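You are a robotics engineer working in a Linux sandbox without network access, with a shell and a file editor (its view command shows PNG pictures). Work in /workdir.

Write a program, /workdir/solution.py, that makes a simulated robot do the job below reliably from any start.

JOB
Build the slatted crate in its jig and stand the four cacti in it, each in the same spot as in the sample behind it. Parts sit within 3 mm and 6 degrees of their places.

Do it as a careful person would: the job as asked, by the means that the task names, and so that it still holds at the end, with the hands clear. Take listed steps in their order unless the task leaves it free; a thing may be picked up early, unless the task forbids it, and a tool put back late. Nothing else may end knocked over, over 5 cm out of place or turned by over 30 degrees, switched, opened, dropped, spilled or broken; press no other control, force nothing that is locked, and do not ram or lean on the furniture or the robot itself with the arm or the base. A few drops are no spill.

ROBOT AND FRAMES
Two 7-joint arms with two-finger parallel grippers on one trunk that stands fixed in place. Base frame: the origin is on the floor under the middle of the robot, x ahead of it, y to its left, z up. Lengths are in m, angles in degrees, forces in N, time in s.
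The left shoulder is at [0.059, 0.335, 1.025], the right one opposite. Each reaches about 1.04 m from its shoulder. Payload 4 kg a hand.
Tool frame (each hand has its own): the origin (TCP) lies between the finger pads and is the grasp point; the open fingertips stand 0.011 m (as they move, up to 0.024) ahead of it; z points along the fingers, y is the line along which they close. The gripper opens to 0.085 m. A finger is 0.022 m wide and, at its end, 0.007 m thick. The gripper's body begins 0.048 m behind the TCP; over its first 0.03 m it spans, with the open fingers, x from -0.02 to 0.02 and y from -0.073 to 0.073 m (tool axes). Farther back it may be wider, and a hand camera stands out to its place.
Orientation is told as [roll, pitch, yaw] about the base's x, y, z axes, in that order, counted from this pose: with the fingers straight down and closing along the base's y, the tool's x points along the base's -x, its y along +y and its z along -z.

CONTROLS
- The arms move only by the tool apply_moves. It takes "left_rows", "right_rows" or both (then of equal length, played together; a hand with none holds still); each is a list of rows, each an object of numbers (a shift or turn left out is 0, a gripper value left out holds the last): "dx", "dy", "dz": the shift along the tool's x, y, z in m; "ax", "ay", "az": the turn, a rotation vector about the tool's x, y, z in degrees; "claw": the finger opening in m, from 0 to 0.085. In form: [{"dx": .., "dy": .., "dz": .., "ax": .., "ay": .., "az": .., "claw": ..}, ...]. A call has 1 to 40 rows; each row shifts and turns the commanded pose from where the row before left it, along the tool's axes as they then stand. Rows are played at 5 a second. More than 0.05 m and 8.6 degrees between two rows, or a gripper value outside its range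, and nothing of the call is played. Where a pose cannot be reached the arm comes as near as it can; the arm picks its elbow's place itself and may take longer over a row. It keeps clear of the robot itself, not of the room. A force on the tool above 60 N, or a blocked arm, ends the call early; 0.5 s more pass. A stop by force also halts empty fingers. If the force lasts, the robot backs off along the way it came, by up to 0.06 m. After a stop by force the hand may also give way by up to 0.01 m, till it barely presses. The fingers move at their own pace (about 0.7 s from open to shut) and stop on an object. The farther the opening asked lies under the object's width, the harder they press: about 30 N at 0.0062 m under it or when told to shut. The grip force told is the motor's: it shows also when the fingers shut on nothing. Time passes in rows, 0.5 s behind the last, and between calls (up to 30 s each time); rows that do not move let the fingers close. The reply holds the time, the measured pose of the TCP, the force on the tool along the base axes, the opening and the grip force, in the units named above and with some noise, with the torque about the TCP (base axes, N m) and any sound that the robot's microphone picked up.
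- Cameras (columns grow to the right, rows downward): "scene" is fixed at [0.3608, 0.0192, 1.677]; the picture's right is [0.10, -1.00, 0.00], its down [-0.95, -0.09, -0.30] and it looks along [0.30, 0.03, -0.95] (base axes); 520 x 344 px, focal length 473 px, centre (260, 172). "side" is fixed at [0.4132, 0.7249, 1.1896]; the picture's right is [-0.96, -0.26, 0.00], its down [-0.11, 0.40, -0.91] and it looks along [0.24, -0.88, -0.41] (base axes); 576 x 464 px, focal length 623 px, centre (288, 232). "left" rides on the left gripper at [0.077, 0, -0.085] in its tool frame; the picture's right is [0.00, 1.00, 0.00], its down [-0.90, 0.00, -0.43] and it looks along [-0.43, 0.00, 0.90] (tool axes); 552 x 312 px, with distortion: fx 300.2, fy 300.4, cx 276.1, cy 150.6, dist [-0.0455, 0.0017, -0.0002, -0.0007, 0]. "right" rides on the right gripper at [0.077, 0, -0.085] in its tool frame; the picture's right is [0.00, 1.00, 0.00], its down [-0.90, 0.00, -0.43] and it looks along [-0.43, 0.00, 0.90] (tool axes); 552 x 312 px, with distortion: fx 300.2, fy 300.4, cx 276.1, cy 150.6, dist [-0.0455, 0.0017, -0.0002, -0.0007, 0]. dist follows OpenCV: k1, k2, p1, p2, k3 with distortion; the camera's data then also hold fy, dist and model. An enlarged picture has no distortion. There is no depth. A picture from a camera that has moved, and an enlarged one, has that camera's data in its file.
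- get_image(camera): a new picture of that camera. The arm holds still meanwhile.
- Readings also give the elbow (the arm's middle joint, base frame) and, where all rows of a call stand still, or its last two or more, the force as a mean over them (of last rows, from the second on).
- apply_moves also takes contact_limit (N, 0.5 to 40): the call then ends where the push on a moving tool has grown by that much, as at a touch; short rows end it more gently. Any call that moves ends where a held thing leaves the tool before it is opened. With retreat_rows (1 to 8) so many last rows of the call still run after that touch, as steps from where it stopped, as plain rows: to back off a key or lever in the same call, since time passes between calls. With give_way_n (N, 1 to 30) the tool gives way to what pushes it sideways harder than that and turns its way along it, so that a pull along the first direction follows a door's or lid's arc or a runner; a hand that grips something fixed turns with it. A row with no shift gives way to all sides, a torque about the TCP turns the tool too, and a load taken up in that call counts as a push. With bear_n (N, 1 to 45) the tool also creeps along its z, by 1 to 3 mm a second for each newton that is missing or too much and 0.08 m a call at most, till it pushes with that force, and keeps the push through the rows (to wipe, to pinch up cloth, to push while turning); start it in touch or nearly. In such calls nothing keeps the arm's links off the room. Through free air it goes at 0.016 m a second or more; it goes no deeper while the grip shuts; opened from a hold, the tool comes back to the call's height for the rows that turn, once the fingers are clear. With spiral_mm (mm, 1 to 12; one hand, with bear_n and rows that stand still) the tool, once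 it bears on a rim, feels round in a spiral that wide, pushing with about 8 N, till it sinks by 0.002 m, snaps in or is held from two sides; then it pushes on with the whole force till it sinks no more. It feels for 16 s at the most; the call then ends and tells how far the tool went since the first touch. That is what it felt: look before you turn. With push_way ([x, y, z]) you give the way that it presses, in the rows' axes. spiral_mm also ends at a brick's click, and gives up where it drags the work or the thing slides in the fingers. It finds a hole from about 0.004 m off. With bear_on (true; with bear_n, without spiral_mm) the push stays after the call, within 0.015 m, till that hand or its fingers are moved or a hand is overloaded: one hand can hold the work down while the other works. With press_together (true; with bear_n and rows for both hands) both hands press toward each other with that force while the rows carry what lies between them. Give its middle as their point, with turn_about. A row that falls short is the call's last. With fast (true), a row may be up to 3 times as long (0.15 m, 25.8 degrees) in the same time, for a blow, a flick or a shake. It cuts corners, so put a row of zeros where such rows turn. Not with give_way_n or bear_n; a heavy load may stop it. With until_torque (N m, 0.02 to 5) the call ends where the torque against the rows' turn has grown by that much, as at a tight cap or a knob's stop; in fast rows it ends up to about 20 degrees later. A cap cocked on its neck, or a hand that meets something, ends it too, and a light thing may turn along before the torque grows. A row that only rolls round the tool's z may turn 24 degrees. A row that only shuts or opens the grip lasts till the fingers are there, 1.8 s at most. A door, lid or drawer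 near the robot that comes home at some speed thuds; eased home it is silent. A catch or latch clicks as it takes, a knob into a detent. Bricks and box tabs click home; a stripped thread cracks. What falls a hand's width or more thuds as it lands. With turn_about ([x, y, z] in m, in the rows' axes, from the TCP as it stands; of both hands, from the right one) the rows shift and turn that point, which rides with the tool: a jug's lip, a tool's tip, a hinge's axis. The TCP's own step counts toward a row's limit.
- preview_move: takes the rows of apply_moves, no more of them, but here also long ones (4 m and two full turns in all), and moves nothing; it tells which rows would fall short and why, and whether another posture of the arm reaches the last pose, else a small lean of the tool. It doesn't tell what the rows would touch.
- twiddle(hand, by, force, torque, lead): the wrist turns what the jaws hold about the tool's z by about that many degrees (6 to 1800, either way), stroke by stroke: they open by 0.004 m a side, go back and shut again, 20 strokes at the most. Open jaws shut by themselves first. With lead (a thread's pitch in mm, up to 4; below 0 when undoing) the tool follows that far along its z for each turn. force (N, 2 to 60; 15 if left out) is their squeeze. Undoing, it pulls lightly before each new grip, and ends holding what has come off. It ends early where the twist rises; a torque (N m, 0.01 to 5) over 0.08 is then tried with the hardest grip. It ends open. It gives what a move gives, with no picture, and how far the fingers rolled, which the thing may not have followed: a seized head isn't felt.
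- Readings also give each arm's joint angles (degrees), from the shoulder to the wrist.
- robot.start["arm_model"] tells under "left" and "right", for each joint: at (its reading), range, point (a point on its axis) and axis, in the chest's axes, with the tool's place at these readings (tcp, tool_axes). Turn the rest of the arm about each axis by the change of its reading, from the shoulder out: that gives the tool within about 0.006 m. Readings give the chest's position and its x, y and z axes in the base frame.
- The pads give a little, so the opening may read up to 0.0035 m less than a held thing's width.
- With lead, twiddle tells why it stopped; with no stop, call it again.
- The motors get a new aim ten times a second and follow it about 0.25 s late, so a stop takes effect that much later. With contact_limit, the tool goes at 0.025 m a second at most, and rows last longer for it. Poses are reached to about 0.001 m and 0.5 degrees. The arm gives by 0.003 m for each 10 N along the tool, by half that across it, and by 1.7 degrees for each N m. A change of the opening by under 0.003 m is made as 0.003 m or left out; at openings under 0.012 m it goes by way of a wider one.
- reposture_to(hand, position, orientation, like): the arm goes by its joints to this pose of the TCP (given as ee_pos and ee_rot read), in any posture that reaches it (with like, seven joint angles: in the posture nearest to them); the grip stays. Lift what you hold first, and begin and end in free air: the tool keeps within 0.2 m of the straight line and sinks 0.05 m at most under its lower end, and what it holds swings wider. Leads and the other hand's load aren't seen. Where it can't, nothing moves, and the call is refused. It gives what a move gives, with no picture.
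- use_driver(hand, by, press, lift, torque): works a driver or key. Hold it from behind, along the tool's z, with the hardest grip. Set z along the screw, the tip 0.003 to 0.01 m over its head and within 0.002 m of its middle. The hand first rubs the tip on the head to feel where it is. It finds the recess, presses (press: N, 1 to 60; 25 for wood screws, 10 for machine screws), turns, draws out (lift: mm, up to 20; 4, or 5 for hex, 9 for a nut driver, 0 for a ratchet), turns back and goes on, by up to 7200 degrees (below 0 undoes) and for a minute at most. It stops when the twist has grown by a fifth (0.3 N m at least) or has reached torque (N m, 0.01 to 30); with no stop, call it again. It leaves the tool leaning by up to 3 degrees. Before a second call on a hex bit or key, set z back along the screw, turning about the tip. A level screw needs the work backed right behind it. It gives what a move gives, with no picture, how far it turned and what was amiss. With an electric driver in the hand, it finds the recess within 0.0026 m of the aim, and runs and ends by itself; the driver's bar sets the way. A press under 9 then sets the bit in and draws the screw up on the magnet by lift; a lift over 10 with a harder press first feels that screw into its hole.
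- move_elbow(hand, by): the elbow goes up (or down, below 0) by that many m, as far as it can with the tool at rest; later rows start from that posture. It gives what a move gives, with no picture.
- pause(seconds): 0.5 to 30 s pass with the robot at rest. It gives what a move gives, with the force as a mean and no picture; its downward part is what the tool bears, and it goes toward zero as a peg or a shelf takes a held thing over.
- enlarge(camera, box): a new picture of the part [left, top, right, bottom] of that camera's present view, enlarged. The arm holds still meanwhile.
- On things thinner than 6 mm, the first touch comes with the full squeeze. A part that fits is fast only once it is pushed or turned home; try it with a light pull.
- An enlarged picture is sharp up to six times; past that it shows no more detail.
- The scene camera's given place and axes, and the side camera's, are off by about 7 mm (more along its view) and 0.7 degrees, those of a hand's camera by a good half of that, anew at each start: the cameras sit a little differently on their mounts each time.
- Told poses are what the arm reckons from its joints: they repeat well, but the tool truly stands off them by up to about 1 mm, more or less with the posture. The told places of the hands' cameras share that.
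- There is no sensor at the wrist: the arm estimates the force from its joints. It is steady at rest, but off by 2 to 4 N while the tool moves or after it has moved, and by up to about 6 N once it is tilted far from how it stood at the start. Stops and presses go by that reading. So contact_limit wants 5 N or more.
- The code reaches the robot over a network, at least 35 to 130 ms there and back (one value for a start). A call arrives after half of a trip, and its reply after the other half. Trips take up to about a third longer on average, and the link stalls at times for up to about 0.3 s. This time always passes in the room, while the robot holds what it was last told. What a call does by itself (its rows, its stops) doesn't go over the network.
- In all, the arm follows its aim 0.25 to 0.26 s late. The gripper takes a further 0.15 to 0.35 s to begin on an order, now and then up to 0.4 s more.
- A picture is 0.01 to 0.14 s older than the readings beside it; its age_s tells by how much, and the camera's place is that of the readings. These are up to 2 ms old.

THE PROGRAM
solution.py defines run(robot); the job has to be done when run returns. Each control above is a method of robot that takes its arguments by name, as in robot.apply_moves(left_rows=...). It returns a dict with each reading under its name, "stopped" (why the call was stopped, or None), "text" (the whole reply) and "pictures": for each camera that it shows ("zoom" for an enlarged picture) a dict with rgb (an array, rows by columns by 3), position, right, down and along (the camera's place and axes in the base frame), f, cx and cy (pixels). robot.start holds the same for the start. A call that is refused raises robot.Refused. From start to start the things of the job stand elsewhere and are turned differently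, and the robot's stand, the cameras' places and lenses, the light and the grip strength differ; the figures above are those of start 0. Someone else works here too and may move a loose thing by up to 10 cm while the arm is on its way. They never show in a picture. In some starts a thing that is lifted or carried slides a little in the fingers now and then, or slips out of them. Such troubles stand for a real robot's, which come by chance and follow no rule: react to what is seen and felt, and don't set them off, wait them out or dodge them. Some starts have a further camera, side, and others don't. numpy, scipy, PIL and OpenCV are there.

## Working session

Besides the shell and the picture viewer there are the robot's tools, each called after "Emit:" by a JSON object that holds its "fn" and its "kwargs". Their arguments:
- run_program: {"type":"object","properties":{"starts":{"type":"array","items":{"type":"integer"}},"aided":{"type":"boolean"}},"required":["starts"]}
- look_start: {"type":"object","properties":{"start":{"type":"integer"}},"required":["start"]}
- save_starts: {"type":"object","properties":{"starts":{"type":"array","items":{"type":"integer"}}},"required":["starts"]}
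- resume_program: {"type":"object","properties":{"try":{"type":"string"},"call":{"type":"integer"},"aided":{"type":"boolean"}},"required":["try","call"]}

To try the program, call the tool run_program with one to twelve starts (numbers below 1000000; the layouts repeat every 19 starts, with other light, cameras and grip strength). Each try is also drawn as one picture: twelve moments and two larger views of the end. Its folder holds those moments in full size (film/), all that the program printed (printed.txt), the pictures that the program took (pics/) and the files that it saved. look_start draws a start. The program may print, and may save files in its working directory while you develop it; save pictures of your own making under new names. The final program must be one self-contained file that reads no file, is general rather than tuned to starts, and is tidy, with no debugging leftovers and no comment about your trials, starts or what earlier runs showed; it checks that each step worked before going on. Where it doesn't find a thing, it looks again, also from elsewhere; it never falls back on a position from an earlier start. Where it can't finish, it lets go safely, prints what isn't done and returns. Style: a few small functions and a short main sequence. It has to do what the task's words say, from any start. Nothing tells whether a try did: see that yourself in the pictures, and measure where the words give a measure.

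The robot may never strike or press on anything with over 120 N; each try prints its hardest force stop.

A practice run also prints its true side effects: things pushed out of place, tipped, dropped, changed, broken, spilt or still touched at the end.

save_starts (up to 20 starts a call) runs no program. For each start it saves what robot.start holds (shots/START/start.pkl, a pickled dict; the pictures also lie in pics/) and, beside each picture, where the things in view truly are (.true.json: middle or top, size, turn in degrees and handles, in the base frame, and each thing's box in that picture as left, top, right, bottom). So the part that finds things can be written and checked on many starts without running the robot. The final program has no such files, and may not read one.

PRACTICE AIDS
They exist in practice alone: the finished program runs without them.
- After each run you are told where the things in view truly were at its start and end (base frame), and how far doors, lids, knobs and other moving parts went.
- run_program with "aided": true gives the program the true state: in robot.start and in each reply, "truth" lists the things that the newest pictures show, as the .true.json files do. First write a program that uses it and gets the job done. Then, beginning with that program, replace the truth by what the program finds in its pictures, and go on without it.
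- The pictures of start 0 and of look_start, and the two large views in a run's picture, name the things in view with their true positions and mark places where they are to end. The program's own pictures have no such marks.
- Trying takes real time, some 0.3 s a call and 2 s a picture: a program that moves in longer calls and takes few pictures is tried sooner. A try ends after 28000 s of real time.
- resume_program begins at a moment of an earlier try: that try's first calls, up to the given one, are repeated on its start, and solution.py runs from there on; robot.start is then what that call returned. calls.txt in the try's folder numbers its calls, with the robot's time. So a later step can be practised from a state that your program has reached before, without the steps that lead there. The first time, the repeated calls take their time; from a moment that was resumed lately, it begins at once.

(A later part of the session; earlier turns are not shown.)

View /workdir/v/scenes0.png

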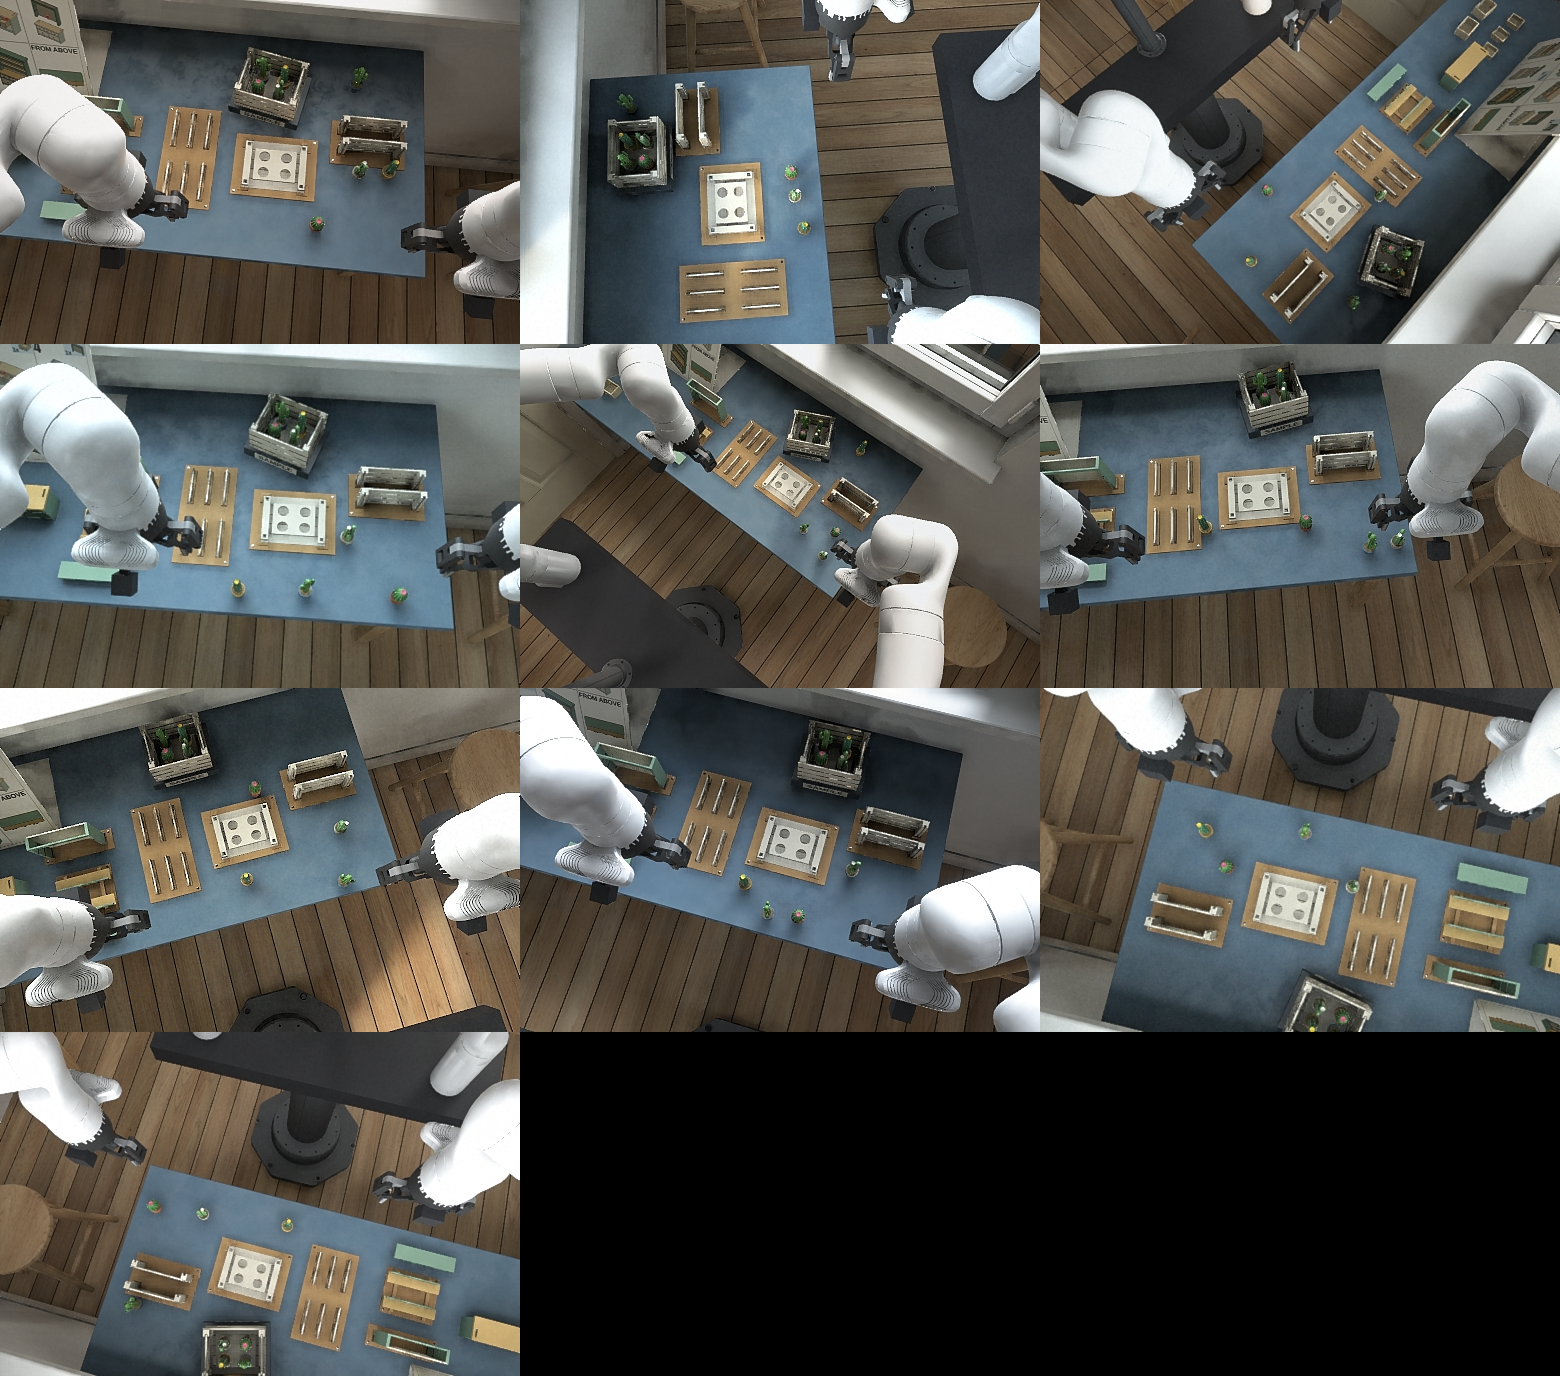

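View /workdir/v/scenes1.png

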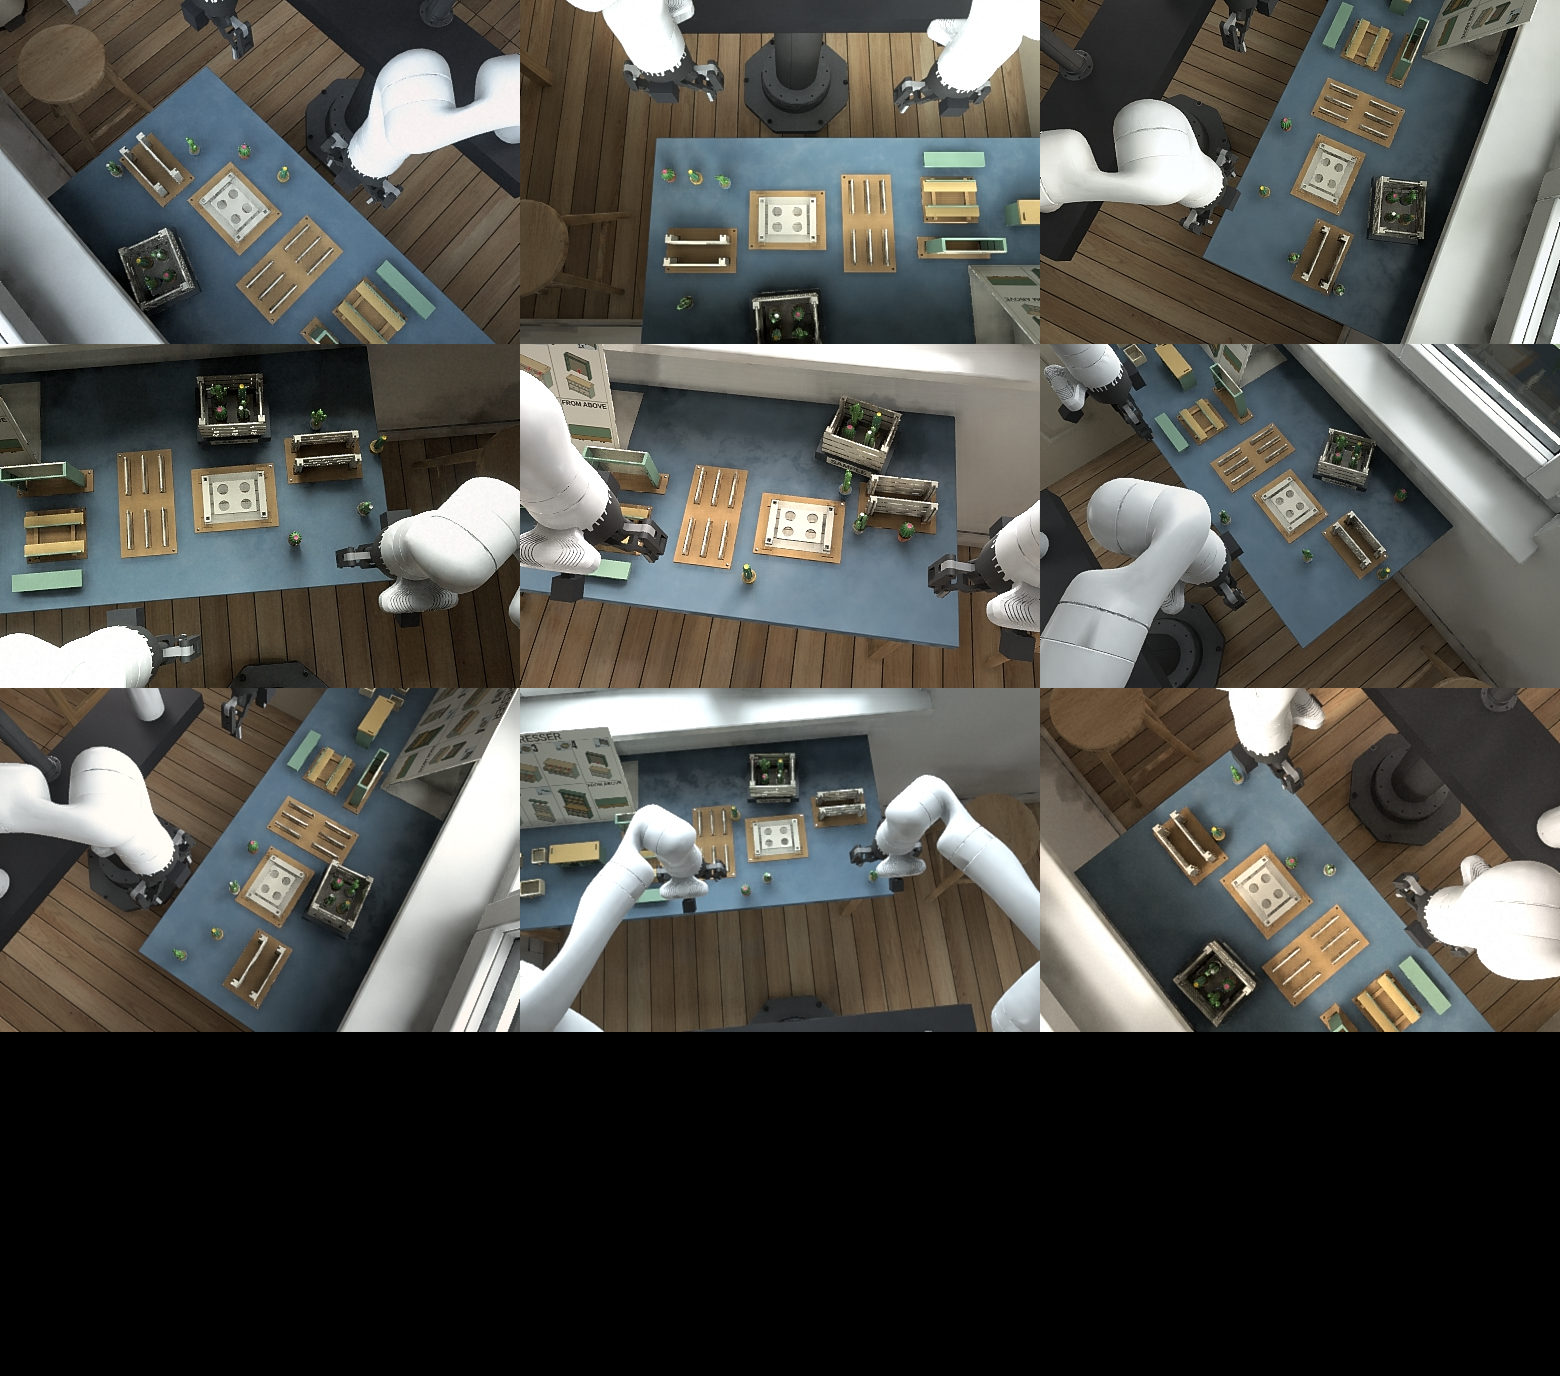

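```bash
cd /workdir && cat > truth.py <<'E'
import json,glob,pickle
def truth(s):
    T={}
    for f in glob.glob(f'shots/{s}/pics/*.true.json'):
        for t in json.load(open(f))['things']:
            T[(t['name'],tuple(t['centre']))]=t
    return [T[k] for k in sorted(T)]
if __name__=='__main__':
    for s in range(19):
        d=pickle.load(open(f'shots/{s}/start.pkl','rb'))
        print('---',s,d['chest position'],d['chest axes'][0],list(d['pictures']),d['left_ee_pos'],d['right_ee_pos'])
        for t in truth(s):
            print('  ',t['name'],t['centre'],t['size'],t['yaw'],t['foot_top_z'],{k:v for k,v in t.items() if k not in('name','centre','size','yaw','foot_top_z','box','tilt')} or '')
E
python3 truth.py | grep -v dresser | head -150
```

```text
--- 0 [0.0, -0.0, 1.0249] [1.0, -0.0004, 0.0] ['scene', 'right', 'left', 'side'] [0.5031, 0.2036, 0.9946] [0.4889, -0.2382, 1.0149]
   big potted barrel cactus [0.558, -0.084, 0.76] [0.027, 0.027, 0.06] -106.0 [0.73, 0.789] 
   big potted cluster cactus [0.678, -0.165, 0.77] [0.027, 0.027, 0.08] 129.0 [0.73, 0.809] 
   big potted column cactus [0.685, -0.226, 0.772] [0.027, 0.027, 0.084] 46.0 [0.73, 0.813] 
   big potted saguaro cactus [0.88, -0.152, 0.777] [0.031, 0.027, 0.094] -108.0 [0.73, 0.823] 
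   crate floor [0.678, 0.01, 0.742] [0.132, 0.104, 0.012] -90.0 [0.736, 0.748] 
   eared end slat [0.626, 0.159, 0.744] [0.003, 0.08, 0.019] -90.0 [0.735, 0.754] 
   eared end slat [0.626, 0.195, 0.744] [0.003, 0.08, 0.019] -90.0 [0.735, 0.754] 
   eared end slat [0.626, 0.231, 0.744] [0.003, 0.08, 0.019] -90.0 [0.735, 0.754] 
   eared end slat [0.74, 0.159, 0.744] [0.003, 0.08, 0.019] -90.0 [0.735, 0.754] 
   eared end slat [0.74, 0.195, 0.744] [0.003, 0.08, 0.019] -90.0 [0.735, 0.754] 
   eared end slat [0.74, 0.231, 0.744] [0.003, 0.08, 0.019] -90.0 [0.735, 0.754] 
   slatted crate side [0.726, -0.185, 0.769] [0.132, 0.016, 0.068] -90.0 [0.735, 0.803] 
   slatted crate side [0.774, -0.185, 0.769] [0.132, 0.016, 0.068] -90.0 [0.735, 0.803] 
--- 1 [-0.0002, 0.0003, 1.0248] [1.0, -0.0004, 0.0] ['scene', 'right', 'left', 'side'] [0.4306, 0.162, 1.0634] [0.4763, -0.2624, 1.0785]
   big potted barrel cactus [0.543, -0.144, 0.76] [0.027, 0.027, 0.06] -61.0 [0.73, 0.789] 
   big potted cluster cactus [0.539, -0.093, 0.77] [0.027, 0.027, 0.08] -15.0 [0.73, 0.809] 
   big potted column cactus [0.525, -0.022, 0.772] [0.027, 0.027, 0.084] 58.0 [0.73, 0.813] 
   big potted saguaro cactus [0.892, -0.32, 0.777] [0.031, 0.027, 0.094] -150.0 [0.73, 0.823] 
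   crate floor [0.678, -0.09, 0.742] [0.132, 0.104, 0.012] -90.0 [0.736, 0.748] 
   eared end slat [0.626, 0.059, 0.744] [0.003, 0.08, 0.019] -90.0 [0.735, 0.754] 
   eared end slat [0.626, 0.095, 0.744] [0.003, 0.08, 0.019] -90.0 [0.735, 0.754] 
   eared end slat [0.626, 0.131, 0.744] [0.003, 0.08, 0.019] -90.0 [0.735, 0.754] 
   eared end slat [0.74, 0.059, 0.744] [0.003, 0.08, 0.019] -90.0 [0.735, 0.754] 
   eared end slat [0.74, 0.095, 0.744] [0.003, 0.08, 0.019] -90.0 [0.735, 0.754] 
   eared end slat [0.74, 0.131, 0.744] [0.003, 0.08, 0.019] -90.0 [0.735, 0.754] 
   slatted crate side [0.726, -0.285, 0.769] [0.132, 0.016, 0.068] -90.0 [0.735, 0.803] 
   slatted crate side [0.774, -0.285, 0.769] [0.132, 0.016, 0.068] -90.0 [0.735, 0.803] 
--- 2 [-0.0, -0.0001, 1.0247] [1.0, -0.0004, 0.0] ['scene', 'right', 'left', 'side'] [0.4201, 0.1872, 1.0661] [0.5028, -0.2046, 1.0231]
   big potted barrel cactus [0.522, -0.072, 0.76] [0.027, 0.027, 0.06] -165.0 [0.73, 0.789] 
   big potted cluster cactus [0.744, 0.125, 0.77] [0.027, 0.027, 0.08] -147.0 [0.73, 0.809] 
   big potted column cactus [0.623, -0.227, 0.772] [0.027, 0.027, 0.084] 62.0 [0.73, 0.813] 
   big potted saguaro cactus [0.869, -0.12, 0.777] [0.031, 0.027, 0.094] -65.0 [0.73, 0.823] 
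   crate floor [0.678, 0.01, 0.742] [0.132, 0.104, 0.012] -90.0 [0.736, 0.748] 
   eared end slat [0.626, 0.159, 0.744] [0.003, 0.08, 0.019] -90.0 [0.735, 0.754] 
   eared end slat [0.626, 0.195, 0.744] [0.003, 0.08, 0.019] -90.0 [0.735, 0.754] 
   eared end slat [0.626, 0.231, 0.744] [0.003, 0.08, 0.019] -90.0 [0.735, 0.754] 
   eared end slat [0.74, 0.159, 0.744] [0.003, 0.08, 0.019] -90.0 [0.735, 0.754] 
   eared end slat [0.74, 0.195, 0.744] [0.003, 0.08, 0.019] -90.0 [0.735, 0.754] 
   eared end slat [0.74, 0.231, 0.744] [0.003, 0.08, 0.019] -90.0 [0.735, 0.754] 
   slatted crate side [0.726, -0.185, 0.769] [0.132, 0.016, 0.068] -90.0 [0.735, 0.803] 
   slatted crate side [0.774, -0.185, 0.769] [0.132, 0.016, 0.068] -90.0 [0.735, 0.803] 
--- 3 [0.0001, 0.0001, 1.0249] [1.0, 0.0, 0.0] ['scene', 'right', 'left', 'side'] [0.5139, 0.27, 1.019] [0.5103, -0.1889, 1.0195]
   big potted barrel cactus [0.529, -0.147, 0.76] [0.027, 0.027, 0.06] -141.0 [0.73, 0.789] 
   big potted cluster cactus [0.644, -0.049, 0.77] [0.027, 0.027, 0.08] -152.0 [0.73, 0.809] 
   big potted column cactus [0.521, 0.162, 0.772] [0.027, 0.027, 0.084] -138.0 [0.73, 0.813] 
   big potted saguaro cactus [0.528, 0.032, 0.777] [0.031, 0.027, 0.094] -56.0 [0.73, 0.823] 
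   eared end slat [0.626, 0.209, 0.744] [0.003, 0.08, 0.019] -90.0 [0.735, 0.754] 
   eared end slat [0.626, 0.245, 0.744] [0.003, 0.08, 0.019] -90.0 [0.735, 0.754] 
   eared end slat [0.626, 0.281, 0.744] [0.003, 0.08, 0.019] -90.0 [0.735, 0.754] 
   eared end slat [0.74, 0.209, 0.744] [0.003, 0.08, 0.019] -90.0 [0.735, 0.754] 
   eared end slat [0.74, 0.245, 0.744] [0.003, 0.08, 0.019] -90.0 [0.735, 0.754] 
   eared end slat [0.74, 0.281, 0.744] [0.003, 0.08, 0.019] -90.0 [0.735, 0.754] 
   plate rack [0.74, 0.435, 0.787] [0.128, 0.028, 0.102] -90.0 [0.736, 0.838] 
   slatted crate side [0.727, -0.135, 0.769] [0.132, 0.016, 0.068] -90.0 [0.735, 0.803] 
   slatted crate side [0.775, -0.135, 0.769] [0.132, 0.016, 0.068] -90.0 [0.735, 0.803] 
--- 4 [0.0, -0.0, 1.0248] [1.0, -0.0004, 0.0] ['scene', 'right', 'left', 'side'] [0.5253, 0.1384, 0.9796] [0.5404, -0.3344, 0.9915]
   big potted barrel cactus [0.639, -0.251, 0.76] [0.027, 0.027, 0.06] -42.0 [0.73, 0.789] 
   big potted cluster cactus [0.559, -0.261, 0.77] [0.027, 0.027, 0.08] 113.0 [0.73, 0.809] 
   big potted column cactus [0.914, -0.162, 0.772] [0.027, 0.027, 0.084] -148.0 [0.73, 0.813] 
   big potted saguaro cactus [0.588, -0.169, 0.777] [0.031, 0.027, 0.094] -29.0 [0.73, 0.823] 
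   crate floor [0.678, -0.04, 0.742] [0.132, 0.104, 0.012] -90.0 [0.736, 0.748] 
   eared end slat [0.626, 0.109, 0.744] [0.003, 0.08, 0.019] -90.0 [0.735, 0.754] 
   eared end slat [0.626, 0.145, 0.744] [0.003, 0.08, 0.019] -90.0 [0.735, 0.754] 
   eared end slat [0.626, 0.181, 0.744] [0.003, 0.08, 0.019] -90.0 [0.735, 0.754] 
   eared end slat [0.74, 0.109, 0.744] [0.003, 0.08, 0.019] -90.0 [0.735, 0.754] 
   eared end slat [0.74, 0.145, 0.744] [0.003, 0.08, 0.019] -90.0 [0.735, 0.754] 
   eared end slat [0.74, 0.181, 0.744] [0.003, 0.08, 0.019] -90.0 [0.735, 0.754] 
   slatted crate side [0.726, -0.235, 0.769] [0.132, 0.016, 0.068] -90.0 [0.735, 0.803] 
   slatted crate side [0.774, -0.235, 0.769] [0.132, 0.016, 0.068] -90.0 [0.735, 0.803] 
--- 5 [-0.0, 0.0001, 1.0247] [1.0, 0.0, 0.0] ['scene', 'right', 'left', 'side'] [0.47, 0.2723, 1.0398] [0.5072, -0.1952, 0.9783]
   big potted barrel cactus [0.599, -0.036, 0.76] [0.027, 0.027, 0.06] -99.0 [0.73, 0.789] 
   big potted cluster cactus [0.542, -0.222, 0.77] [0.027, 0.027, 0.08] -105.0 [0.73, 0.809] 
   big potted column cactus [0.611, 0.174, 0.772] [0.027, 0.027, 0.084] 138.0 [0.73, 0.813] 
   big potted saguaro cactus [0.536, -0.162, 0.777] [0.031, 0.027, 0.094] -160.0 [0.73, 0.823] 
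   crate floor [0.678, 0.06, 0.742] [0.132, 0.104, 0.012] -90.0 [0.736, 0.748] 
   eared end slat [0.626, 0.209, 0.744] [0.003, 0.08, 0.019] -90.0 [0.735, 0.754] 
   eared end slat [0.626, 0.245, 0.744] [0.003, 0.08, 0.019] -90.0 [0.735, 0.754] 
   eared end slat [0.626, 0.281, 0.744] [0.003, 0.08, 0.019] -90.0 [0.735, 0.754] 
   eared end slat [0.74, 0.209, 0.744] [0.003, 0.08, 0.019] -90.0 [0.735, 0.754] 
   eared end slat [0.74, 0.245, 0.744] [0.003, 0.08, 0.019] -90.0 [0.735, 0.754] 
   eared end slat [0.74, 0.281, 0.744] [0.003, 0.08, 0.019] -90.0 [0.735, 0.754] 
   slatted crate side [0.727, -0.135, 0.769] [0.132, 0.016, 0.068] -90.0 [0.735, 0.803] 
   slatted crate side [0.775, -0.135, 0.769] [0.132, 0.016, 0.068] -90.0 [0.735, 0.803] 
--- 6 [-0.0001, 0.0001, 1.0248] [1.0, -0.0004, 0.0] ['scene', 'right', 'left', 'side'] [0.5041, 0.2031, 1.0393] [0.4755, -0.2638, 1.0613]
   big potted barrel cactus [0.761, -0.087, 0.76] [0.027, 0.027, 0.06] -64.0 [0.73, 0.789] 
   big potted cluster cactus [0.625, -0.25, 0.77] [0.027, 0.027, 0.08] 29.0 [0.73, 0.809] 
   big potted column cactus [0.567, -0.017, 0.772] [0.027, 0.027, 0.084] -119.0 [0.73, 0.813] 
   big potted saguaro cactus [0.507, -0.221, 0.777] [0.031, 0.027, 0.094] 47.0 [0.73, 0.823] 
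   eared end slat [0.626, 0.109, 0.744] [0.003, 0.08, 0.019] -90.0 [0.735, 0.754] 
   eared end slat [0.626, 0.145, 0.744] [0.003, 0.08, 0.019] -90.0 [0.735, 0.754] 
   eared end slat [0.626, 0.181, 0.744] [0.003, 0.08, 0.019] -90.0 [0.735, 0.754] 
   eared end slat [0.74, 0.109, 0.744] [0.003, 0.08, 0.019] -90.0 [0.735, 0.754] 
   eared end slat [0.74, 0.145, 0.744] [0.003, 0.08, 0.019] -90.0 [0.735, 0.754] 
   eared end slat [0.74, 0.181, 0.744] [0.003, 0.08, 0.019] -90.0 [0.735, 0.754] 
   plate rack [0.74, 0.335, 0.787] [0.128, 0.028, 0.102] -90.0 [0.736, 0.838] 
   slatted crate side [0.726, -0.235, 0.769] [0.132, 0.016, 0.068] -90.0 [0.735, 0.803] 
   slatted crate side [0.774, -0.235, 0.769] [0.132, 0.016, 0.068] -90.0 [0.735, 0.803] 
--- 7 [0.0, 0.0, 1.0249] [1.0, 0.0, 0.0] ['scene', 'right', 'left', 'side'] [0.5222, 0.1512, 1.0147] [0.487, -0.2409, 1.0078]
   big potted barrel cactus [0.529, -0.092, 0.76] [0.027, 0.027, 0.06] 3.0 [0.73, 0.789] 
   big potted cluster cactus [0.653, -0.175, 0.77] [0.027, 0.027, 0.08] -149.0 [0.73, 0.809] 
   big potted column cactus [0.566, 0.032, 0.772] [0.027, 0.027, 0.084] -39.0 [0.73, 0.813] 
   big potted saguaro cactus [0.519, -0.03, 0.777] [0.031, 0.027, 0.094] -167.0 [0.73, 0.823] 
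   eared end slat [0.626, 0.109, 0.744] [0.003, 0.08, 0.019] -90.0 [0.735, 0.754] 
   eared end slat [0.626, 0.145, 0.744] [0.003, 0.08, 0.019] -90.0 [0.735, 0.754] 
   eared end slat [0.626, 0.181, 0.744] [0.003, 0.08, 0.019] -90.0 [0.735, 0.754] 
   eared end slat [0.74, 0.109, 0.744] [0.003, 0.08, 0.019] -90.0 [0.735, 0.754] 
   eared end slat [0.74, 0.145, 0.744] [0.003, 0.08, 0.019] -90.0 [0.735, 0.754] 
   eared end slat [0.74, 0.181, 0.744] [0.003, 0.08, 0.019] -90.0 [0.735, 0.754] 
   plate rack [0.74, 0.335, 0.787] [0.128, 0.028, 0.102] -90.0 [0.736, 0.838] 
   slatted crate side [0.727, -0.235, 0.769] [0.132, 0.016, 0.068] -90.0 [0.735, 0.803] 
   slatted crate side [0.775, -0.235, 0.769] [0.132, 0.016, 0.068] -90.0 [0.735, 0.803] 
--- 8 [-0.0, 0.0, 1.0247] [1.0, -0.0004, 0.0] ['scene', 'right', 'left', 'side'] [0.4779, 0.259, 0.9932] [0.515, -0.1742, 1.0384]
   big potted barrel cactus [0.635, -0.131, 0.76] [0.027, 0.027, 0.06] -179.0 [0.73, 0.789] 
   big potted cluster cactus [0.617, 0.126, 0.77] [0.027, 0.027, 0.08] -68.0 [0.73, 0.809] 
   big potted column cactus [0.572, -0.192, 0.772] [0.027, 0.027, 0.084] 77.0 [0.73, 0.813] 
   big potted saguaro cactus [0.533, 0.009, 0.777] [0.031, 0.027, 0.094] 163.0 [0.73, 0.823] 
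   eared end slat [0.626, 0.159, 0.744] [0.003, 0.08, 0.019] -90.0 [0.735, 0.754] 
   eared end slat [0.626, 0.195, 0.744] [0.003, 0.08, 0.019] -90.0 [0.735, 0.754] 
   eared end slat [0.626, 0.231, 0.744] [0.003, 0.08, 0.019] -90.0 [0.735, 0.754] 
   eared end slat [0.74, 0.159, 0.744] [0.003, 0.08, 0.019] -90.0 [0.735, 0.754] 
   eared end slat [0.74, 0.195, 0.744] [0.003, 0.08, 0.019] -90.0 [0.735, 0.754] 
   eared end slat [0.74, 0.231, 0.744] [0.003, 0.08, 0.019] -90.0 [0.735, 0.754] 
   plate rack [0.74, 0.385, 0.787] [0.128, 0.028, 0.102] -90.0 [0.736, 0.838] 
   slatted crate side [0.726, -0.185, 0.769] [0.132, 0.016, 0.068] -90.0 [0.735, 0.803] 
   slatted crate side [0.774, -0.185, 0.769] [0.132, 0.016, 0.068] -90.0 [0.735, 0.803] 
--- 9 [-0.0, 0.0001, 1.0247] [1.0, 0.0, 0.0] ['scene', 'right', 'left', 'side'] [0.5022, 0.2075, 1.0263] [0.5407, -0.3318, 0.998]
   big potted barrel cactus [0.584, -0.305, 0.76] [0.027, 0.027, 0.06] -123.0 [0.73, 0.789] 
   big potted cluster cactus [0.571, -0.186, 0.77] [0.027, 0.027, 0.08] -105.0 [0.73, 0.809] 
   big potted column cactus [0.547, 0.017, 0.772] [0.027, 0.027, 0.084] -18.0 [0.73, 0.813] 
   big potted saguaro cactus [0.814, -0.275, 0.777] [0.031, 0.027, 0.094] -178.0 [0.73, 0.823] 
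   eared end slat [0.626, 0.109, 0.744] [0.003, 0.08, 0.019] -90.0 [0.735, 0.754] 
   eared end slat [0.626, 0.145, 0.744] [0.003, 0.08, 0.019] -90.0 [0.735, 0.754] 
   eared end slat [0.626, 0.181, 0.744] [0.003, 0.08, 0.019] -90.0 [0.735, 0.754] 
   eared end slat [0.74, 0.109, 0.744] [0.003, 0.08, 0.019] -90.0 [0.735, 0.754] 
   eared end slat [0.74, 0.145, 0.744] [0.003, 0.08, 0.019] -90.0 [0.735, 0.754] 
   eared end slat [0.74, 0.181, 0.744] [0.003, 0.08, 0.019] -90.0 [0.735, 0.754] 
   plate rack [0.74, 0.335, 0.787] [0.128, 0.028, 0.102] -90.0 [0.736, 0.838] 
   slatted crate side [0.727, -0.235, 0.769] [0.132, 0.016, 0.068] -90.0 [0.735, 0.803] 
   slatted crate side [0.775, -0.235, 0.769] [0.132, 0.016, 0.068] -90.0 [0.735, 0.803] 
--- 10 [-0.0001, 0.0001, 1.0248] [1.0, -0.0004, 0.0] ['scene', 'right', 'left', 'side'] [0.5191, 0.1607, 0.9804] [0.5133, -0.1789, 1.0346]
   big potted barrel cactus [0.575, -0.066, 0.76] [0.027, 0.027, 0.06] 19.0 [0.73, 0.789] 
   big potted cluster cactus [0.818, -0.238, 0.77] [0.027, 0.027, 0.08] 112.0 [0.73, 0.809] 
   big potted column cactus [0.549, 0.038, 0.772] [0.027, 0.027, 0.084] 141.0 [0.73, 0.813] 
   big potted saguaro cactus [0.654, -0.152, 0.777] [0.031, 0.027, 0.094] 90.0 [0.73, 0.823] 
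   crate floor [0.678, 0.01, 0.742] [0.132, 0.104, 0.012] -90.0 [0.736, 0.748] 
   eared end slat [0.626, 0.159, 0.744] [0.003, 0.08, 0.019] -90.0 [0.735, 0.754] 
   eared end slat [0.626, 0.195, 0.744] [0.003, 0.08, 0.019] -90.0 [0.735, 0.754] 
   eared end slat [0.626, 0.231, 0.744] [0.003, 0.08, 0.019] -90.0 [0.735, 0.754] 
   eared end slat [0.74, 0.159, 0.744] [0.003, 0.08, 0.019] -90.0 [0.735, 0.754] 
```

```bash
cd /workdir && python3 -c "
from truth import *
import numpy as np
for s in range(19):
    d=pickle.load(open(f'shots/{s}/start.pkl','rb'))
    T=truth(s)
    sd=[t['centre'] for t in T if 'side' in t['name']]
    y0=sd[0][1]+0.195
    print(s,'y0=%.3f'%y0,sd[0][0],len(d['pictures']),'cam',d['pictures']['scene']['position'].round(2),d['pictures']['scene']['f'],d['pictures']['left']['f'],[ (t['name'].split()[2][:3],round(t['centre'][0],3),round(t['centre'][1]-y0,3)) for t in T if 'cactus' in t['name']], set((t['name'],tuple(t['size'])) for t in T if 'cactus' not in t['name'] and 'dresser' not in t['name'] and 'crate' not in t['name'] and 'slat' not in t['name'] and 'plate' not in t['name']) or '')
"
```

```text
0 y0=0.010 0.726 4 cam [0.36 0.02 1.68] 472.6 300.2 [('bar', 0.558, -0.094), ('clu', 0.678, -0.175), ('col', 0.685, -0.236), ('sag', 0.88, -0.162)] 
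1 y0=-0.090 0.726 4 cam [0.58 0.09 1.72] 464.1 300.2 [('bar', 0.543, -0.054), ('clu', 0.539, -0.003), ('col', 0.525, 0.068), ('sag', 0.892, -0.23)] 
2 y0=0.010 0.726 4 cam [ 0.73 -0.16  1.69] 355.2 300.2 [('bar', 0.522, -0.082), ('clu', 0.744, 0.115), ('col', 0.623, -0.237), ('sag', 0.869, -0.13)] 
3 y0=0.060 0.727 4 cam [0.31 0.09 1.66] 472.6 300.2 [('bar', 0.529, -0.207), ('clu', 0.644, -0.109), ('col', 0.521, 0.102), ('sag', 0.528, -0.028)] 
4 y0=-0.040 0.726 4 cam [ 0.38 -0.24  1.72] 323.2 300.2 [('bar', 0.639, -0.211), ('clu', 0.559, -0.221), ('col', 0.914, -0.122), ('sag', 0.588, -0.129)] 
5 y0=0.060 0.727 4 cam [0.26 0.01 1.7 ] 472.6 300.2 [('bar', 0.599, -0.096), ('clu', 0.542, -0.282), ('col', 0.611, 0.114), ('sag', 0.536, -0.222)] 
6 y0=-0.040 0.726 4 cam [ 0.44 -0.02  1.68] 419.0 300.2 [('bar', 0.761, -0.047), ('clu', 0.625, -0.21), ('col', 0.567, 0.023), ('sag', 0.507, -0.181)] 
7 y0=-0.040 0.727 4 cam [ 0.4  -0.09  1.68] 459.0 300.2 [('bar', 0.529, -0.052), ('clu', 0.653, -0.135), ('col', 0.566, 0.072), ('sag', 0.519, 0.01)] 
8 y0=0.010 0.726 4 cam [0.71 0.04 1.69] 465.0 300.2 [('bar', 0.635, -0.141), ('clu', 0.617, 0.116), ('col', 0.572, -0.202), ('sag', 0.533, -0.001)] 
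9 y0=-0.040 0.727 4 cam [0.72 0.01 1.7 ] 400.3 300.2 [('bar', 0.584, -0.265), ('clu', 0.571, -0.146), ('col', 0.547, 0.057), ('sag', 0.814, -0.235)] 
10 y0=0.010 0.726 4 cam [0.77 0.18 1.69] 419.6 300.2 [('bar', 0.575, -0.076), ('clu', 0.818, -0.248), ('col', 0.549, 0.028), ('sag', 0.654, -0.162)] 
11 y0=-0.040 0.726 4 cam [ 0.8  -0.05  1.67] 405.1 300.2 [('bar', 0.578, -0.274), ('clu', 0.86, -0.218), ('col', 0.584, -0.211), ('sag', 0.596, -0.144)] 
12 y0=0.010 0.726 4 cam [ 0.69 -0.2   1.7 ] 384.6 300.2 [('bar', 0.528, 0.068), ('clu', 0.812, -0.25), ('col', 0.552, -0.112), ('sag', 0.684, -0.227)] 
13 y0=0.060 0.726 4 cam [0.48 0.03 1.71] 472.6 300.2 [('bar', 0.578, -0.116), ('clu', 0.629, -0.265), ('col', 0.758, -0.306), ('sag', 0.818, -0.184)] 
14 y0=0.010 0.726 4 cam [ 0.3  -0.01  1.65] 472.6 300.2 [('bar', 0.683, -0.209), ('clu', 0.687, -0.118), ('col', 0.555, 0.085), ('sag', 0.765, -0.083)] 
15 y0=0.010 0.726 4 cam [ 0.5  -0.28  1.67] 360.5 300.2 [('bar', 0.928, -0.169), ('clu', 0.513, 0.066), ('col', 0.749, -0.3), ('sag', 0.623, -0.15)] 
16 y0=0.060 0.726 4 cam [ 0.78 -0.17  1.67] 373.3 300.2 [('bar', 0.577, 0.051), ('clu', 0.597, -0.066), ('col', 0.624, -0.183), ('sag', 0.582, -0.27)] 
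17 y0=0.010 0.726 4 cam [0.24 0.03 2.04] 472.6 300.2 [('bar', 0.522, 0.1), ('clu', 0.553, 0.037), ('col', 0.752, 0.114), ('sag', 0.526, -0.261)] 
18 y0=0.010 0.726 4 cam [0.65 0.08 1.72] 425.8 300.2 [('bar', 0.592, -0.012), ('clu', 0.536, 0.056), ('col', 0.679, -0.169), ('sag', 0.564, -0.243)] 
```

```bash
cd /workdir && cat > solution.py <<'E'
import numpy as np, pickle
from scipy.spatial.transform import Rotation as Rot
R0=np.diag([-1.,1,-1])
def rot(rpy): return Rot.from_euler('xyz',rpy,degrees=True).as_matrix()@R0
def run(robot):
    st=robot.start
    P={h:(np.array(st[h+'_ee_pos']),rot(st[h+'_ee_rot'])) for h in('left','right')}
    def go(h,p,rpy):
        p=np.array(p);R=rot(rpy);p0,Ra=P[h]
        rv=Rot.from_matrix(Ra.T@R).as_rotvec()
        n=int(max(np.linalg.norm(p-p0)/0.04,np.degrees(np.linalg.norm(rv))/8))+1
        rows=[];Rc=Ra
        for i in range(n):
            d=Rc.T@(p-p0)/n;a=np.degrees(rv/n)
            rows.append(dict(dx=d[0],dy=d[1],dz=d[2],ax=a[0],ay=a[1],az=a[2]))
            Rc=Rc@Rot.from_rotvec(rv/n).as_matrix()
        r=robot.apply_moves(**{h+'_rows':rows});P[h]=(p,R)
        print(r['text'],list(r['pictures']))
        return r
    r=robot.enlarge(camera='side',box=[50,190,210,330]);print(r['text'])
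    robot.enlarge(camera='side',box=[170,250,320,350])
    robot.enlarge(camera='side',box=[190,170,320,280])
    robot.enlarge(camera='side',box=[90,320,290,440])
    go('left',[0.5,0.3,1.0],[0,0,0])
    go('right',[0.70,0.01,0.88],[0,25,0])
    r=robot.get_image(camera='right');print(r['text'])
    robot.enlarge(camera='right',box=[138,40,414,196])
    go('right',[0.68,0.01,0.86],[0,0,0])
    robot.get_image(camera='right')
    robot.enlarge(camera='right',box=[138,40,414,196])
    go('right',[0.75,-0.185,0.88],[0,0,0])
    robot.get_image(camera='right')
    robot.enlarge(camera='right',box=[138,40,414,196])
    go('right',[0.80,-0.185,0.88],[0,25,0])
    robot.get_image(camera='right')
    go('right',[0.6,-0.25,1.0],[0,0,0])
    go('left',[0.68,0.195,0.85],[0,0,0])
    robot.get_image(camera='left')
    go('left',[0.626,0.195,0.82],[0,0,90])
    robot.get_image(camera='left')
    robot.enlarge(camera='left',box=[138,40,414,196])
    go('left',[0.7,0.1,0.95],[0,0,0])
    go('left',[0.86,0.02,0.90],[0,0,0])
    robot.get_image(camera='left')
    robot.enlarge(camera='left',box=[138,40,414,196])
E
```

```text
(no output)
```

Emit:
{"fn": "run_program", "kwargs": {"starts": [0]}}

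```text
start 0: the program ran to its end; ended at 22 s after 26 calls; force stops 0; side effects: none; picture: runs/002_start0/film.png
truly, at the start (base frame, m): slatted crate side middle [0.726, -0.185, 0.769], turned -90.0 degrees; slatted crate side middle [0.774, -0.185, 0.769], turned -90.0 degrees; eared end slat middle [0.626, 0.231, 0.744], turned -90.0 degrees; eared end slat middle [0.626, 0.195, 0.744], turned -90.0 degrees; eared end slat middle [0.626, 0.159, 0.744], turned -90.0 degrees; eared end slat middle [0.74, 0.231, 0.744], turned -90.0 degrees; eared end slat middle [0.74, 0.195, 0.744], turned -90.0 degrees; eared end slat middle [0.74, 0.159, 0.744], turned -90.0 degrees; big potted barrel cactus middle [0.558, -0.084, 0.76], turned -106.0 degrees; big potted cluster cactus middle [0.678, -0.165, 0.77], turned 129.0 degrees; big potted saguaro cactus middle [0.88, -0.152, 0.777], turned -108.0 degrees; big potted column cactus middle [0.685, -0.226, 0.772], turned 46.0 degrees; dresser shelf middle [0.601, 0.385, 0.748], turned -90.0 degrees; dresser cornice middle [0.537, 0.4, 0.739], turned -90.0 degrees; dresser shelf middle [0.659, 0.385, 0.748], turned -90.0 degrees; crate floor middle [0.678, 0.01, 0.742], turned -90.0 degrees
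truly, at the end (base frame, m): slatted crate side middle [0.726, -0.185, 0.769], turned -90.0 degrees; slatted crate side middle [0.774, -0.185, 0.769], turned -90.0 degrees; eared end slat middle [0.626, 0.231, 0.744], turned -90.0 degrees; eared end slat middle [0.626, 0.195, 0.744], turned -90.0 degrees; eared end slat middle [0.626, 0.159, 0.744], turned -90.0 degrees; eared end slat middle [0.74, 0.231, 0.744], turned -90.0 degrees; eared end slat middle [0.74, 0.195, 0.744], turned -90.0 degrees; eared end slat middle [0.74, 0.159, 0.744], turned -90.0 degrees; big potted barrel cactus middle [0.558, -0.084, 0.76], turned -106.0 degrees; big potted cluster cactus middle [0.678, -0.165, 0.77], turned 129.0 degrees; big potted saguaro cactus middle [0.88, -0.152, 0.777], turned -108.0 degrees; big potted column cactus middle [0.685, -0.226, 0.772], turned 46.0 degrees; crate floor middle [0.678, 0.01, 0.742], turned -90.0 degrees; finished sample crate middle [0.841, 0.034, 0.792], turned -102.0 degrees; plate rack middle [0.74, 0.385, 0.787], turned -90.0 degrees; dresser shelf middle [0.659, 0.385, 0.748], turned -90.0 degrees
 [0.0001, 1.0, 0.0], [-0.0001, 0.0, 1.0]] []
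time: 17.8
left_ee_pos: [0.6258, 0.1954, 0.8206]
left_ee_rot: [0.1, -0.1, 90.1]
left_wrist_force: [1.0, 0.5, -1.1]
left_ft_torque: [0.01, 0.03, 0.19]
left_gripper_width: 0.0852
left_grasp_force: 0.0
left_joint angles: [7.9, 49.8, -10.6, 73.3, 9.6, 57.8, 70.0]
left_elbow: [0.3788, 0.2919, 1.2971]
right_ee_pos: [0.4866, -0.3318, 0.9934]
right_ee_rot: [0.3, -16.6, 0.0]
right_wrist_force: [-0.4, 0.0, -0.5]
right_ft_torque: [-0.05, -0.22, -0.03]
right_gripper_width: 0.0852
right_grasp_force: 0.0
right_joint angles: [-52.0, 19.2, -65.5, 108.7, 26.8, 49.0, 155.0]
right_elbow: [0.1349, -0.4399, 1.424]
left joints allow a turn about the tool's z of: [130.0, -290.0]
chest position: [0.0, -0.0, 1.0249]
chest axes: [[1.0, 0.0, 0.0], [0.0, 1.0, 0.0], [0.0, 0.0, 1.0]] []
time: 20.9
left_ee_pos: [0.6992, 0.1005, 0.9495]
left_ee_rot: [-0.2, 0.0, -0.3]
left_wrist_force: [1.4, 0.5, -0.8]
left_ft_torque: [-0.12, 0.3, -0.11]
left_gripper_width: 0.0852
left_grasp_force: 0.1
left_joint angles: [14.6, 62.4, -28.4, 23.9, 24.8, 96.1, 154.5]
left_elbow: [0.4211, 0.2431, 1.223]
right_ee_pos: [0.4866, -0.3318, 0.9934]
right_ee_rot: [0.2, -16.6, 0.0]
right_wrist_force: [-0.4, 0.0, -0.4]
right_ft_torque: [-0.05, -0.21, -0.03]
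right_gripper_width: 0.0852
right_grasp_force: 0.0
right_joint angles: [-52.0, 19.2, -65.5, 108.7, 26.8, 49.0, 155.0]
right_elbow: [0.1349, -0.4399, 1.424]
left joints allow a turn about the tool's z of: [20.0, -340.0]
chest position: [0.0, -0.0, 1.0249]
chest axes: [[1.0, 0.0, 0.0], [0.0, 1.0, 0.0], [0.0, 0.0, 1.0]] []
time: 22.0
left_ee_pos: [0.7173, 0.0912, 0.944]
left_ee_rot: [-0.3, -0.1, -0.1]
left_wrist_force: [0.0, 0.8, -0.9]
left_ft_torque: [-0.03, 0.0, 0.02]
left_gripper_width: 0.0852
left_grasp_force: 0.0
left_joint angles: [19.4, 71.5, -26.5, 2.1, 26.0, 106.4, 159.6]
left_elbow: [0.437, 0.203, 1.1611]
left hand out of reach, approached as far as the arm can: row 1 (row 1: joint 4 at its end (1 is at the shoulder); short by 0.016 m and 0.0 degrees)
right_ee_pos: [0.4866, -0.3319, 0.9934]
right_ee_rot: [0.2, -16.6, 0.0]
right_wrist_force: [-0.7, 0.2, -0.7]
right_ft_torque: [-0.08, -0.25, -0.05]
right_gripper_width: 0.0852
right_grasp_force: 0.0
right_joint angles: [-52.0, 19.2, -65.5, 108.7, 26.8, 49.0, 155.0]
right_elbow: [0.1349, -0.4399, 1.424]
left joints allow a turn about the tool's z of: [10.0, -330.0]
chest position: [0.0, -0.0, 1.0249]
chest axes: [[1.0, 0.0, 0.0], [0.0, 1.0, 0.0], [0.0, 0.0, 1.0]] []
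```

```bash
cd /workdir; ls runs/002_start0 runs/002_start0/pics; cat runs/002_start0/calls.txt; grep -E "ee_pos|ee_rot|reach|short|joint angles|allow" runs/002_start0/printed.txt | cut -c1-220
```

```text
runs/002_start0:
calls.txt
film
film.png
pics
printed.txt
solution.py

runs/002_start0/pics:
000_left.json
000_left.png
000_right.json
000_right.png
000_scene.json
000_scene.png
000_side.json
000_side.png
001_zoom.json
001_zoom.png
002_zoom.json
002_zoom.png
003_zoom.json
003_zoom.png
004_zoom.json
004_zoom.png
007_right.json
007_right.png
008_zoom.json
008_zoom.png
011_right.json
011_right.png
012_zoom.json
012_zoom.png
014_right.json
014_right.png
015_zoom.json
015_zoom.png
017_right.json
017_right.png
021_left.json
021_left.png
024_left.json
024_left.png
025_zoom.json
025_zoom.png
028_left.json
028_left.png
029_zoom.json
029_zoom.png
1 0.1 s enlarge
2 0.1 s enlarge
3 0.2 s enlarge
4 0.3 s enlarge
5 1.5 s apply_moves
6 4.1 s apply_moves
7 4.2 s get_image
8 4.3 s enlarge
9 6.2 s apply_moves
10 6.2 s get_image
11 6.3 s enlarge
12 8.1 s apply_moves
13 8.2 s get_image
14 8.3 s enlarge
15 9.9 s apply_moves
16 10.0 s get_image
17 12.7 s apply_moves
18 14.7 s apply_moves
19 14.8 s get_image
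20 17.8 s apply_moves
21 17.8 s get_image
22 17.9 s enlarge
23 20.9 s apply_moves
24 22.0 s apply_moves
25 22.1 s get_image
26 22.2 s enlarge
left_ee_pos: [0.4989, 0.3003, 1.0004]
left_ee_rot: [-0.2, 0.1, -0.1]
left_joint angles: [-22.6, 25.0, -38.8, 89.1, 16.0, 71.6, 161.5]
right_ee_pos: [0.4889, -0.2382, 1.0149]
right_ee_rot: [0.0, -0.1, -0.1]
right_joint angles: [-25.8, 31.2, -61.0, 87.4, 27.6, 77.7, 142.4]
left joints allow a turn about the tool's z of: [60.0, -360.0]
left_ee_pos: [0.4996, 0.3002, 1.0004]
left_ee_rot: [0.0, 0.1, -0.1]
left_joint angles: [-22.3, 25.1, -38.6, 89.0, 16.2, 71.7, 161.3]
right_ee_pos: [0.6301, -0.0711, 0.9242]
right_ee_rot: [-0.2, 16.5, -0.1]
right_joint angles: [20.0, 73.5, -44.7, 5.6, 36.3, 117.5, 153.4]
right hand out of reach, approached as far as the arm can: row 7 (row 7: joint 6 at its end (1 is at the shoulder); short by 0.038 m and 3.0 degrees)
right joints allow a turn about the tool's z of: [330.0, -20.0]
left_ee_pos: [0.4995, 0.3001, 1.0003]
left_ee_rot: [0.0, 0.1, -0.1]
left_joint angles: [-22.3, 25.2, -38.6, 89.0, 16.2, 71.7, 161.3]
right_ee_pos: [0.6132, -0.0721, 0.9023]
right_ee_rot: [-0.1, -8.6, -0.1]
right_joint angles: [5.5, 50.0, -45.4, 70.9, 42.1, 67.4, 127.1]
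right joints allow a turn about the tool's z of: [360.0, -60.0]
left_ee_pos: [0.4997, 0.3002, 1.0003]
left_ee_rot: [0.0, 0.1, -0.1]
left_joint angles: [-22.3, 25.1, -38.6, 89.0, 16.2, 71.7, 161.3]
right_ee_pos: [0.6795, -0.267, 0.9308]
right_ee_rot: [0.2, -8.3, 0.0]
right_joint angles: [-15.1, 50.1, -47.9, 65.8, 39.5, 70.7, 150.3]
right joints allow a turn about the tool's z of: [360.0, -30.0]
left_ee_pos: [0.4996, 0.3002, 1.0004]
left_ee_rot: [0.0, 0.1, -0.1]
left_joint angles: [-22.3, 25.1, -38.6, 89.0, 16.2, 71.7, 161.3]
right_ee_pos: [0.7125, -0.2667, 0.936]
right_ee_rot: [0.2, 8.3, -0.1]
right_joint angles: [2.8, 70.8, -42.3, 8.1, 39.2, 111.2, 171.1]
right hand out of reach, approached as far as the arm can: row 3 (row 3: the arm is stretched; short by 0.004 m and 2.0 degrees)
right joints allow a turn about the tool's z of: [340.0, 0.0]
left_ee_pos: [0.4997, 0.3003, 1.0002]
left_ee_rot: [0.0, 0.2, -0.1]
left_joint angles: [-22.3, 25.2, -38.6, 88.9, 16.2, 71.8, 161.3]
right_ee_pos: [0.4858, -0.3317, 0.9934]
right_ee_rot: [0.2, -16.9, 0.0]
right_joint angles: [-52.4, 18.8, -65.7, 109.1, 26.8, 48.5, 155.0]
right joints allow a turn about the tool's z of: [360.0, -60.0]
left_ee_pos: [0.6795, 0.1953, 0.8498]
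left_ee_rot: [0.1, 0.3, -0.1]
left_joint angles: [0.3, 58.0, -30.7, 55.5, 26.9, 72.9, 153.7]
right_ee_pos: [0.4864, -0.3319, 0.9935]
right_ee_rot: [0.2, -16.6, 0.0]
right_joint angles: [-52.0, 19.2, -65.5, 108.7, 26.8, 49.0, 155.0]
left joints allow a turn about the tool's z of: [30.0, -360.0]
left_ee_pos: [0.6258, 0.1954, 0.8206]
left_ee_rot: [0.1, -0.1, 90.1]
left_joint angles: [7.9, 49.8, -10.6, 73.3, 9.6, 57.8, 70.0]
right_ee_pos: [0.4866, -0.3318, 0.9934]
right_ee_rot: [0.3, -16.6, 0.0]
right_joint angles: [-52.0, 19.2, -65.5, 108.7, 26.8, 49.0, 155.0]
left joints allow a turn about the tool's z of: [130.0, -290.0]
left_ee_pos: [0.6992, 0.1005, 0.9495]
left_ee_rot: [-0.2, 0.0, -0.3]
left_joint angles: [14.6, 62.4, -28.4, 23.9, 24.8, 96.1, 154.5]
right_ee_pos: [0.4866, -0.3318, 0.9934]
right_ee_rot: [0.2, -16.6, 0.0]
right_joint angles: [-52.0, 19.2, -65.5, 108.7, 26.8, 49.0, 155.0]
left joints allow a turn about the tool's z of: [20.0, -340.0]
left_ee_pos: [0.7173, 0.0912, 0.944]
left_ee_rot: [-0.3, -0.1, -0.1]
left_joint angles: [19.4, 71.5, -26.5, 2.1, 26.0, 106.4, 159.6]
left hand out of reach, approached as far as the arm can: row 1 (row 1: joint 4 at its end (1 is at the shoulder); short by 0.016 m and 0.0 degrees)
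right_ee_pos: [0.4866, -0.3319, 0.9934]
right_ee_rot: [0.2, -16.6, 0.0]
right_joint angles: [-52.0, 19.2, -65.5, 108.7, 26.8, 49.0, 155.0]
left joints allow a turn about the tool's z of: [10.0, -330.0]
```

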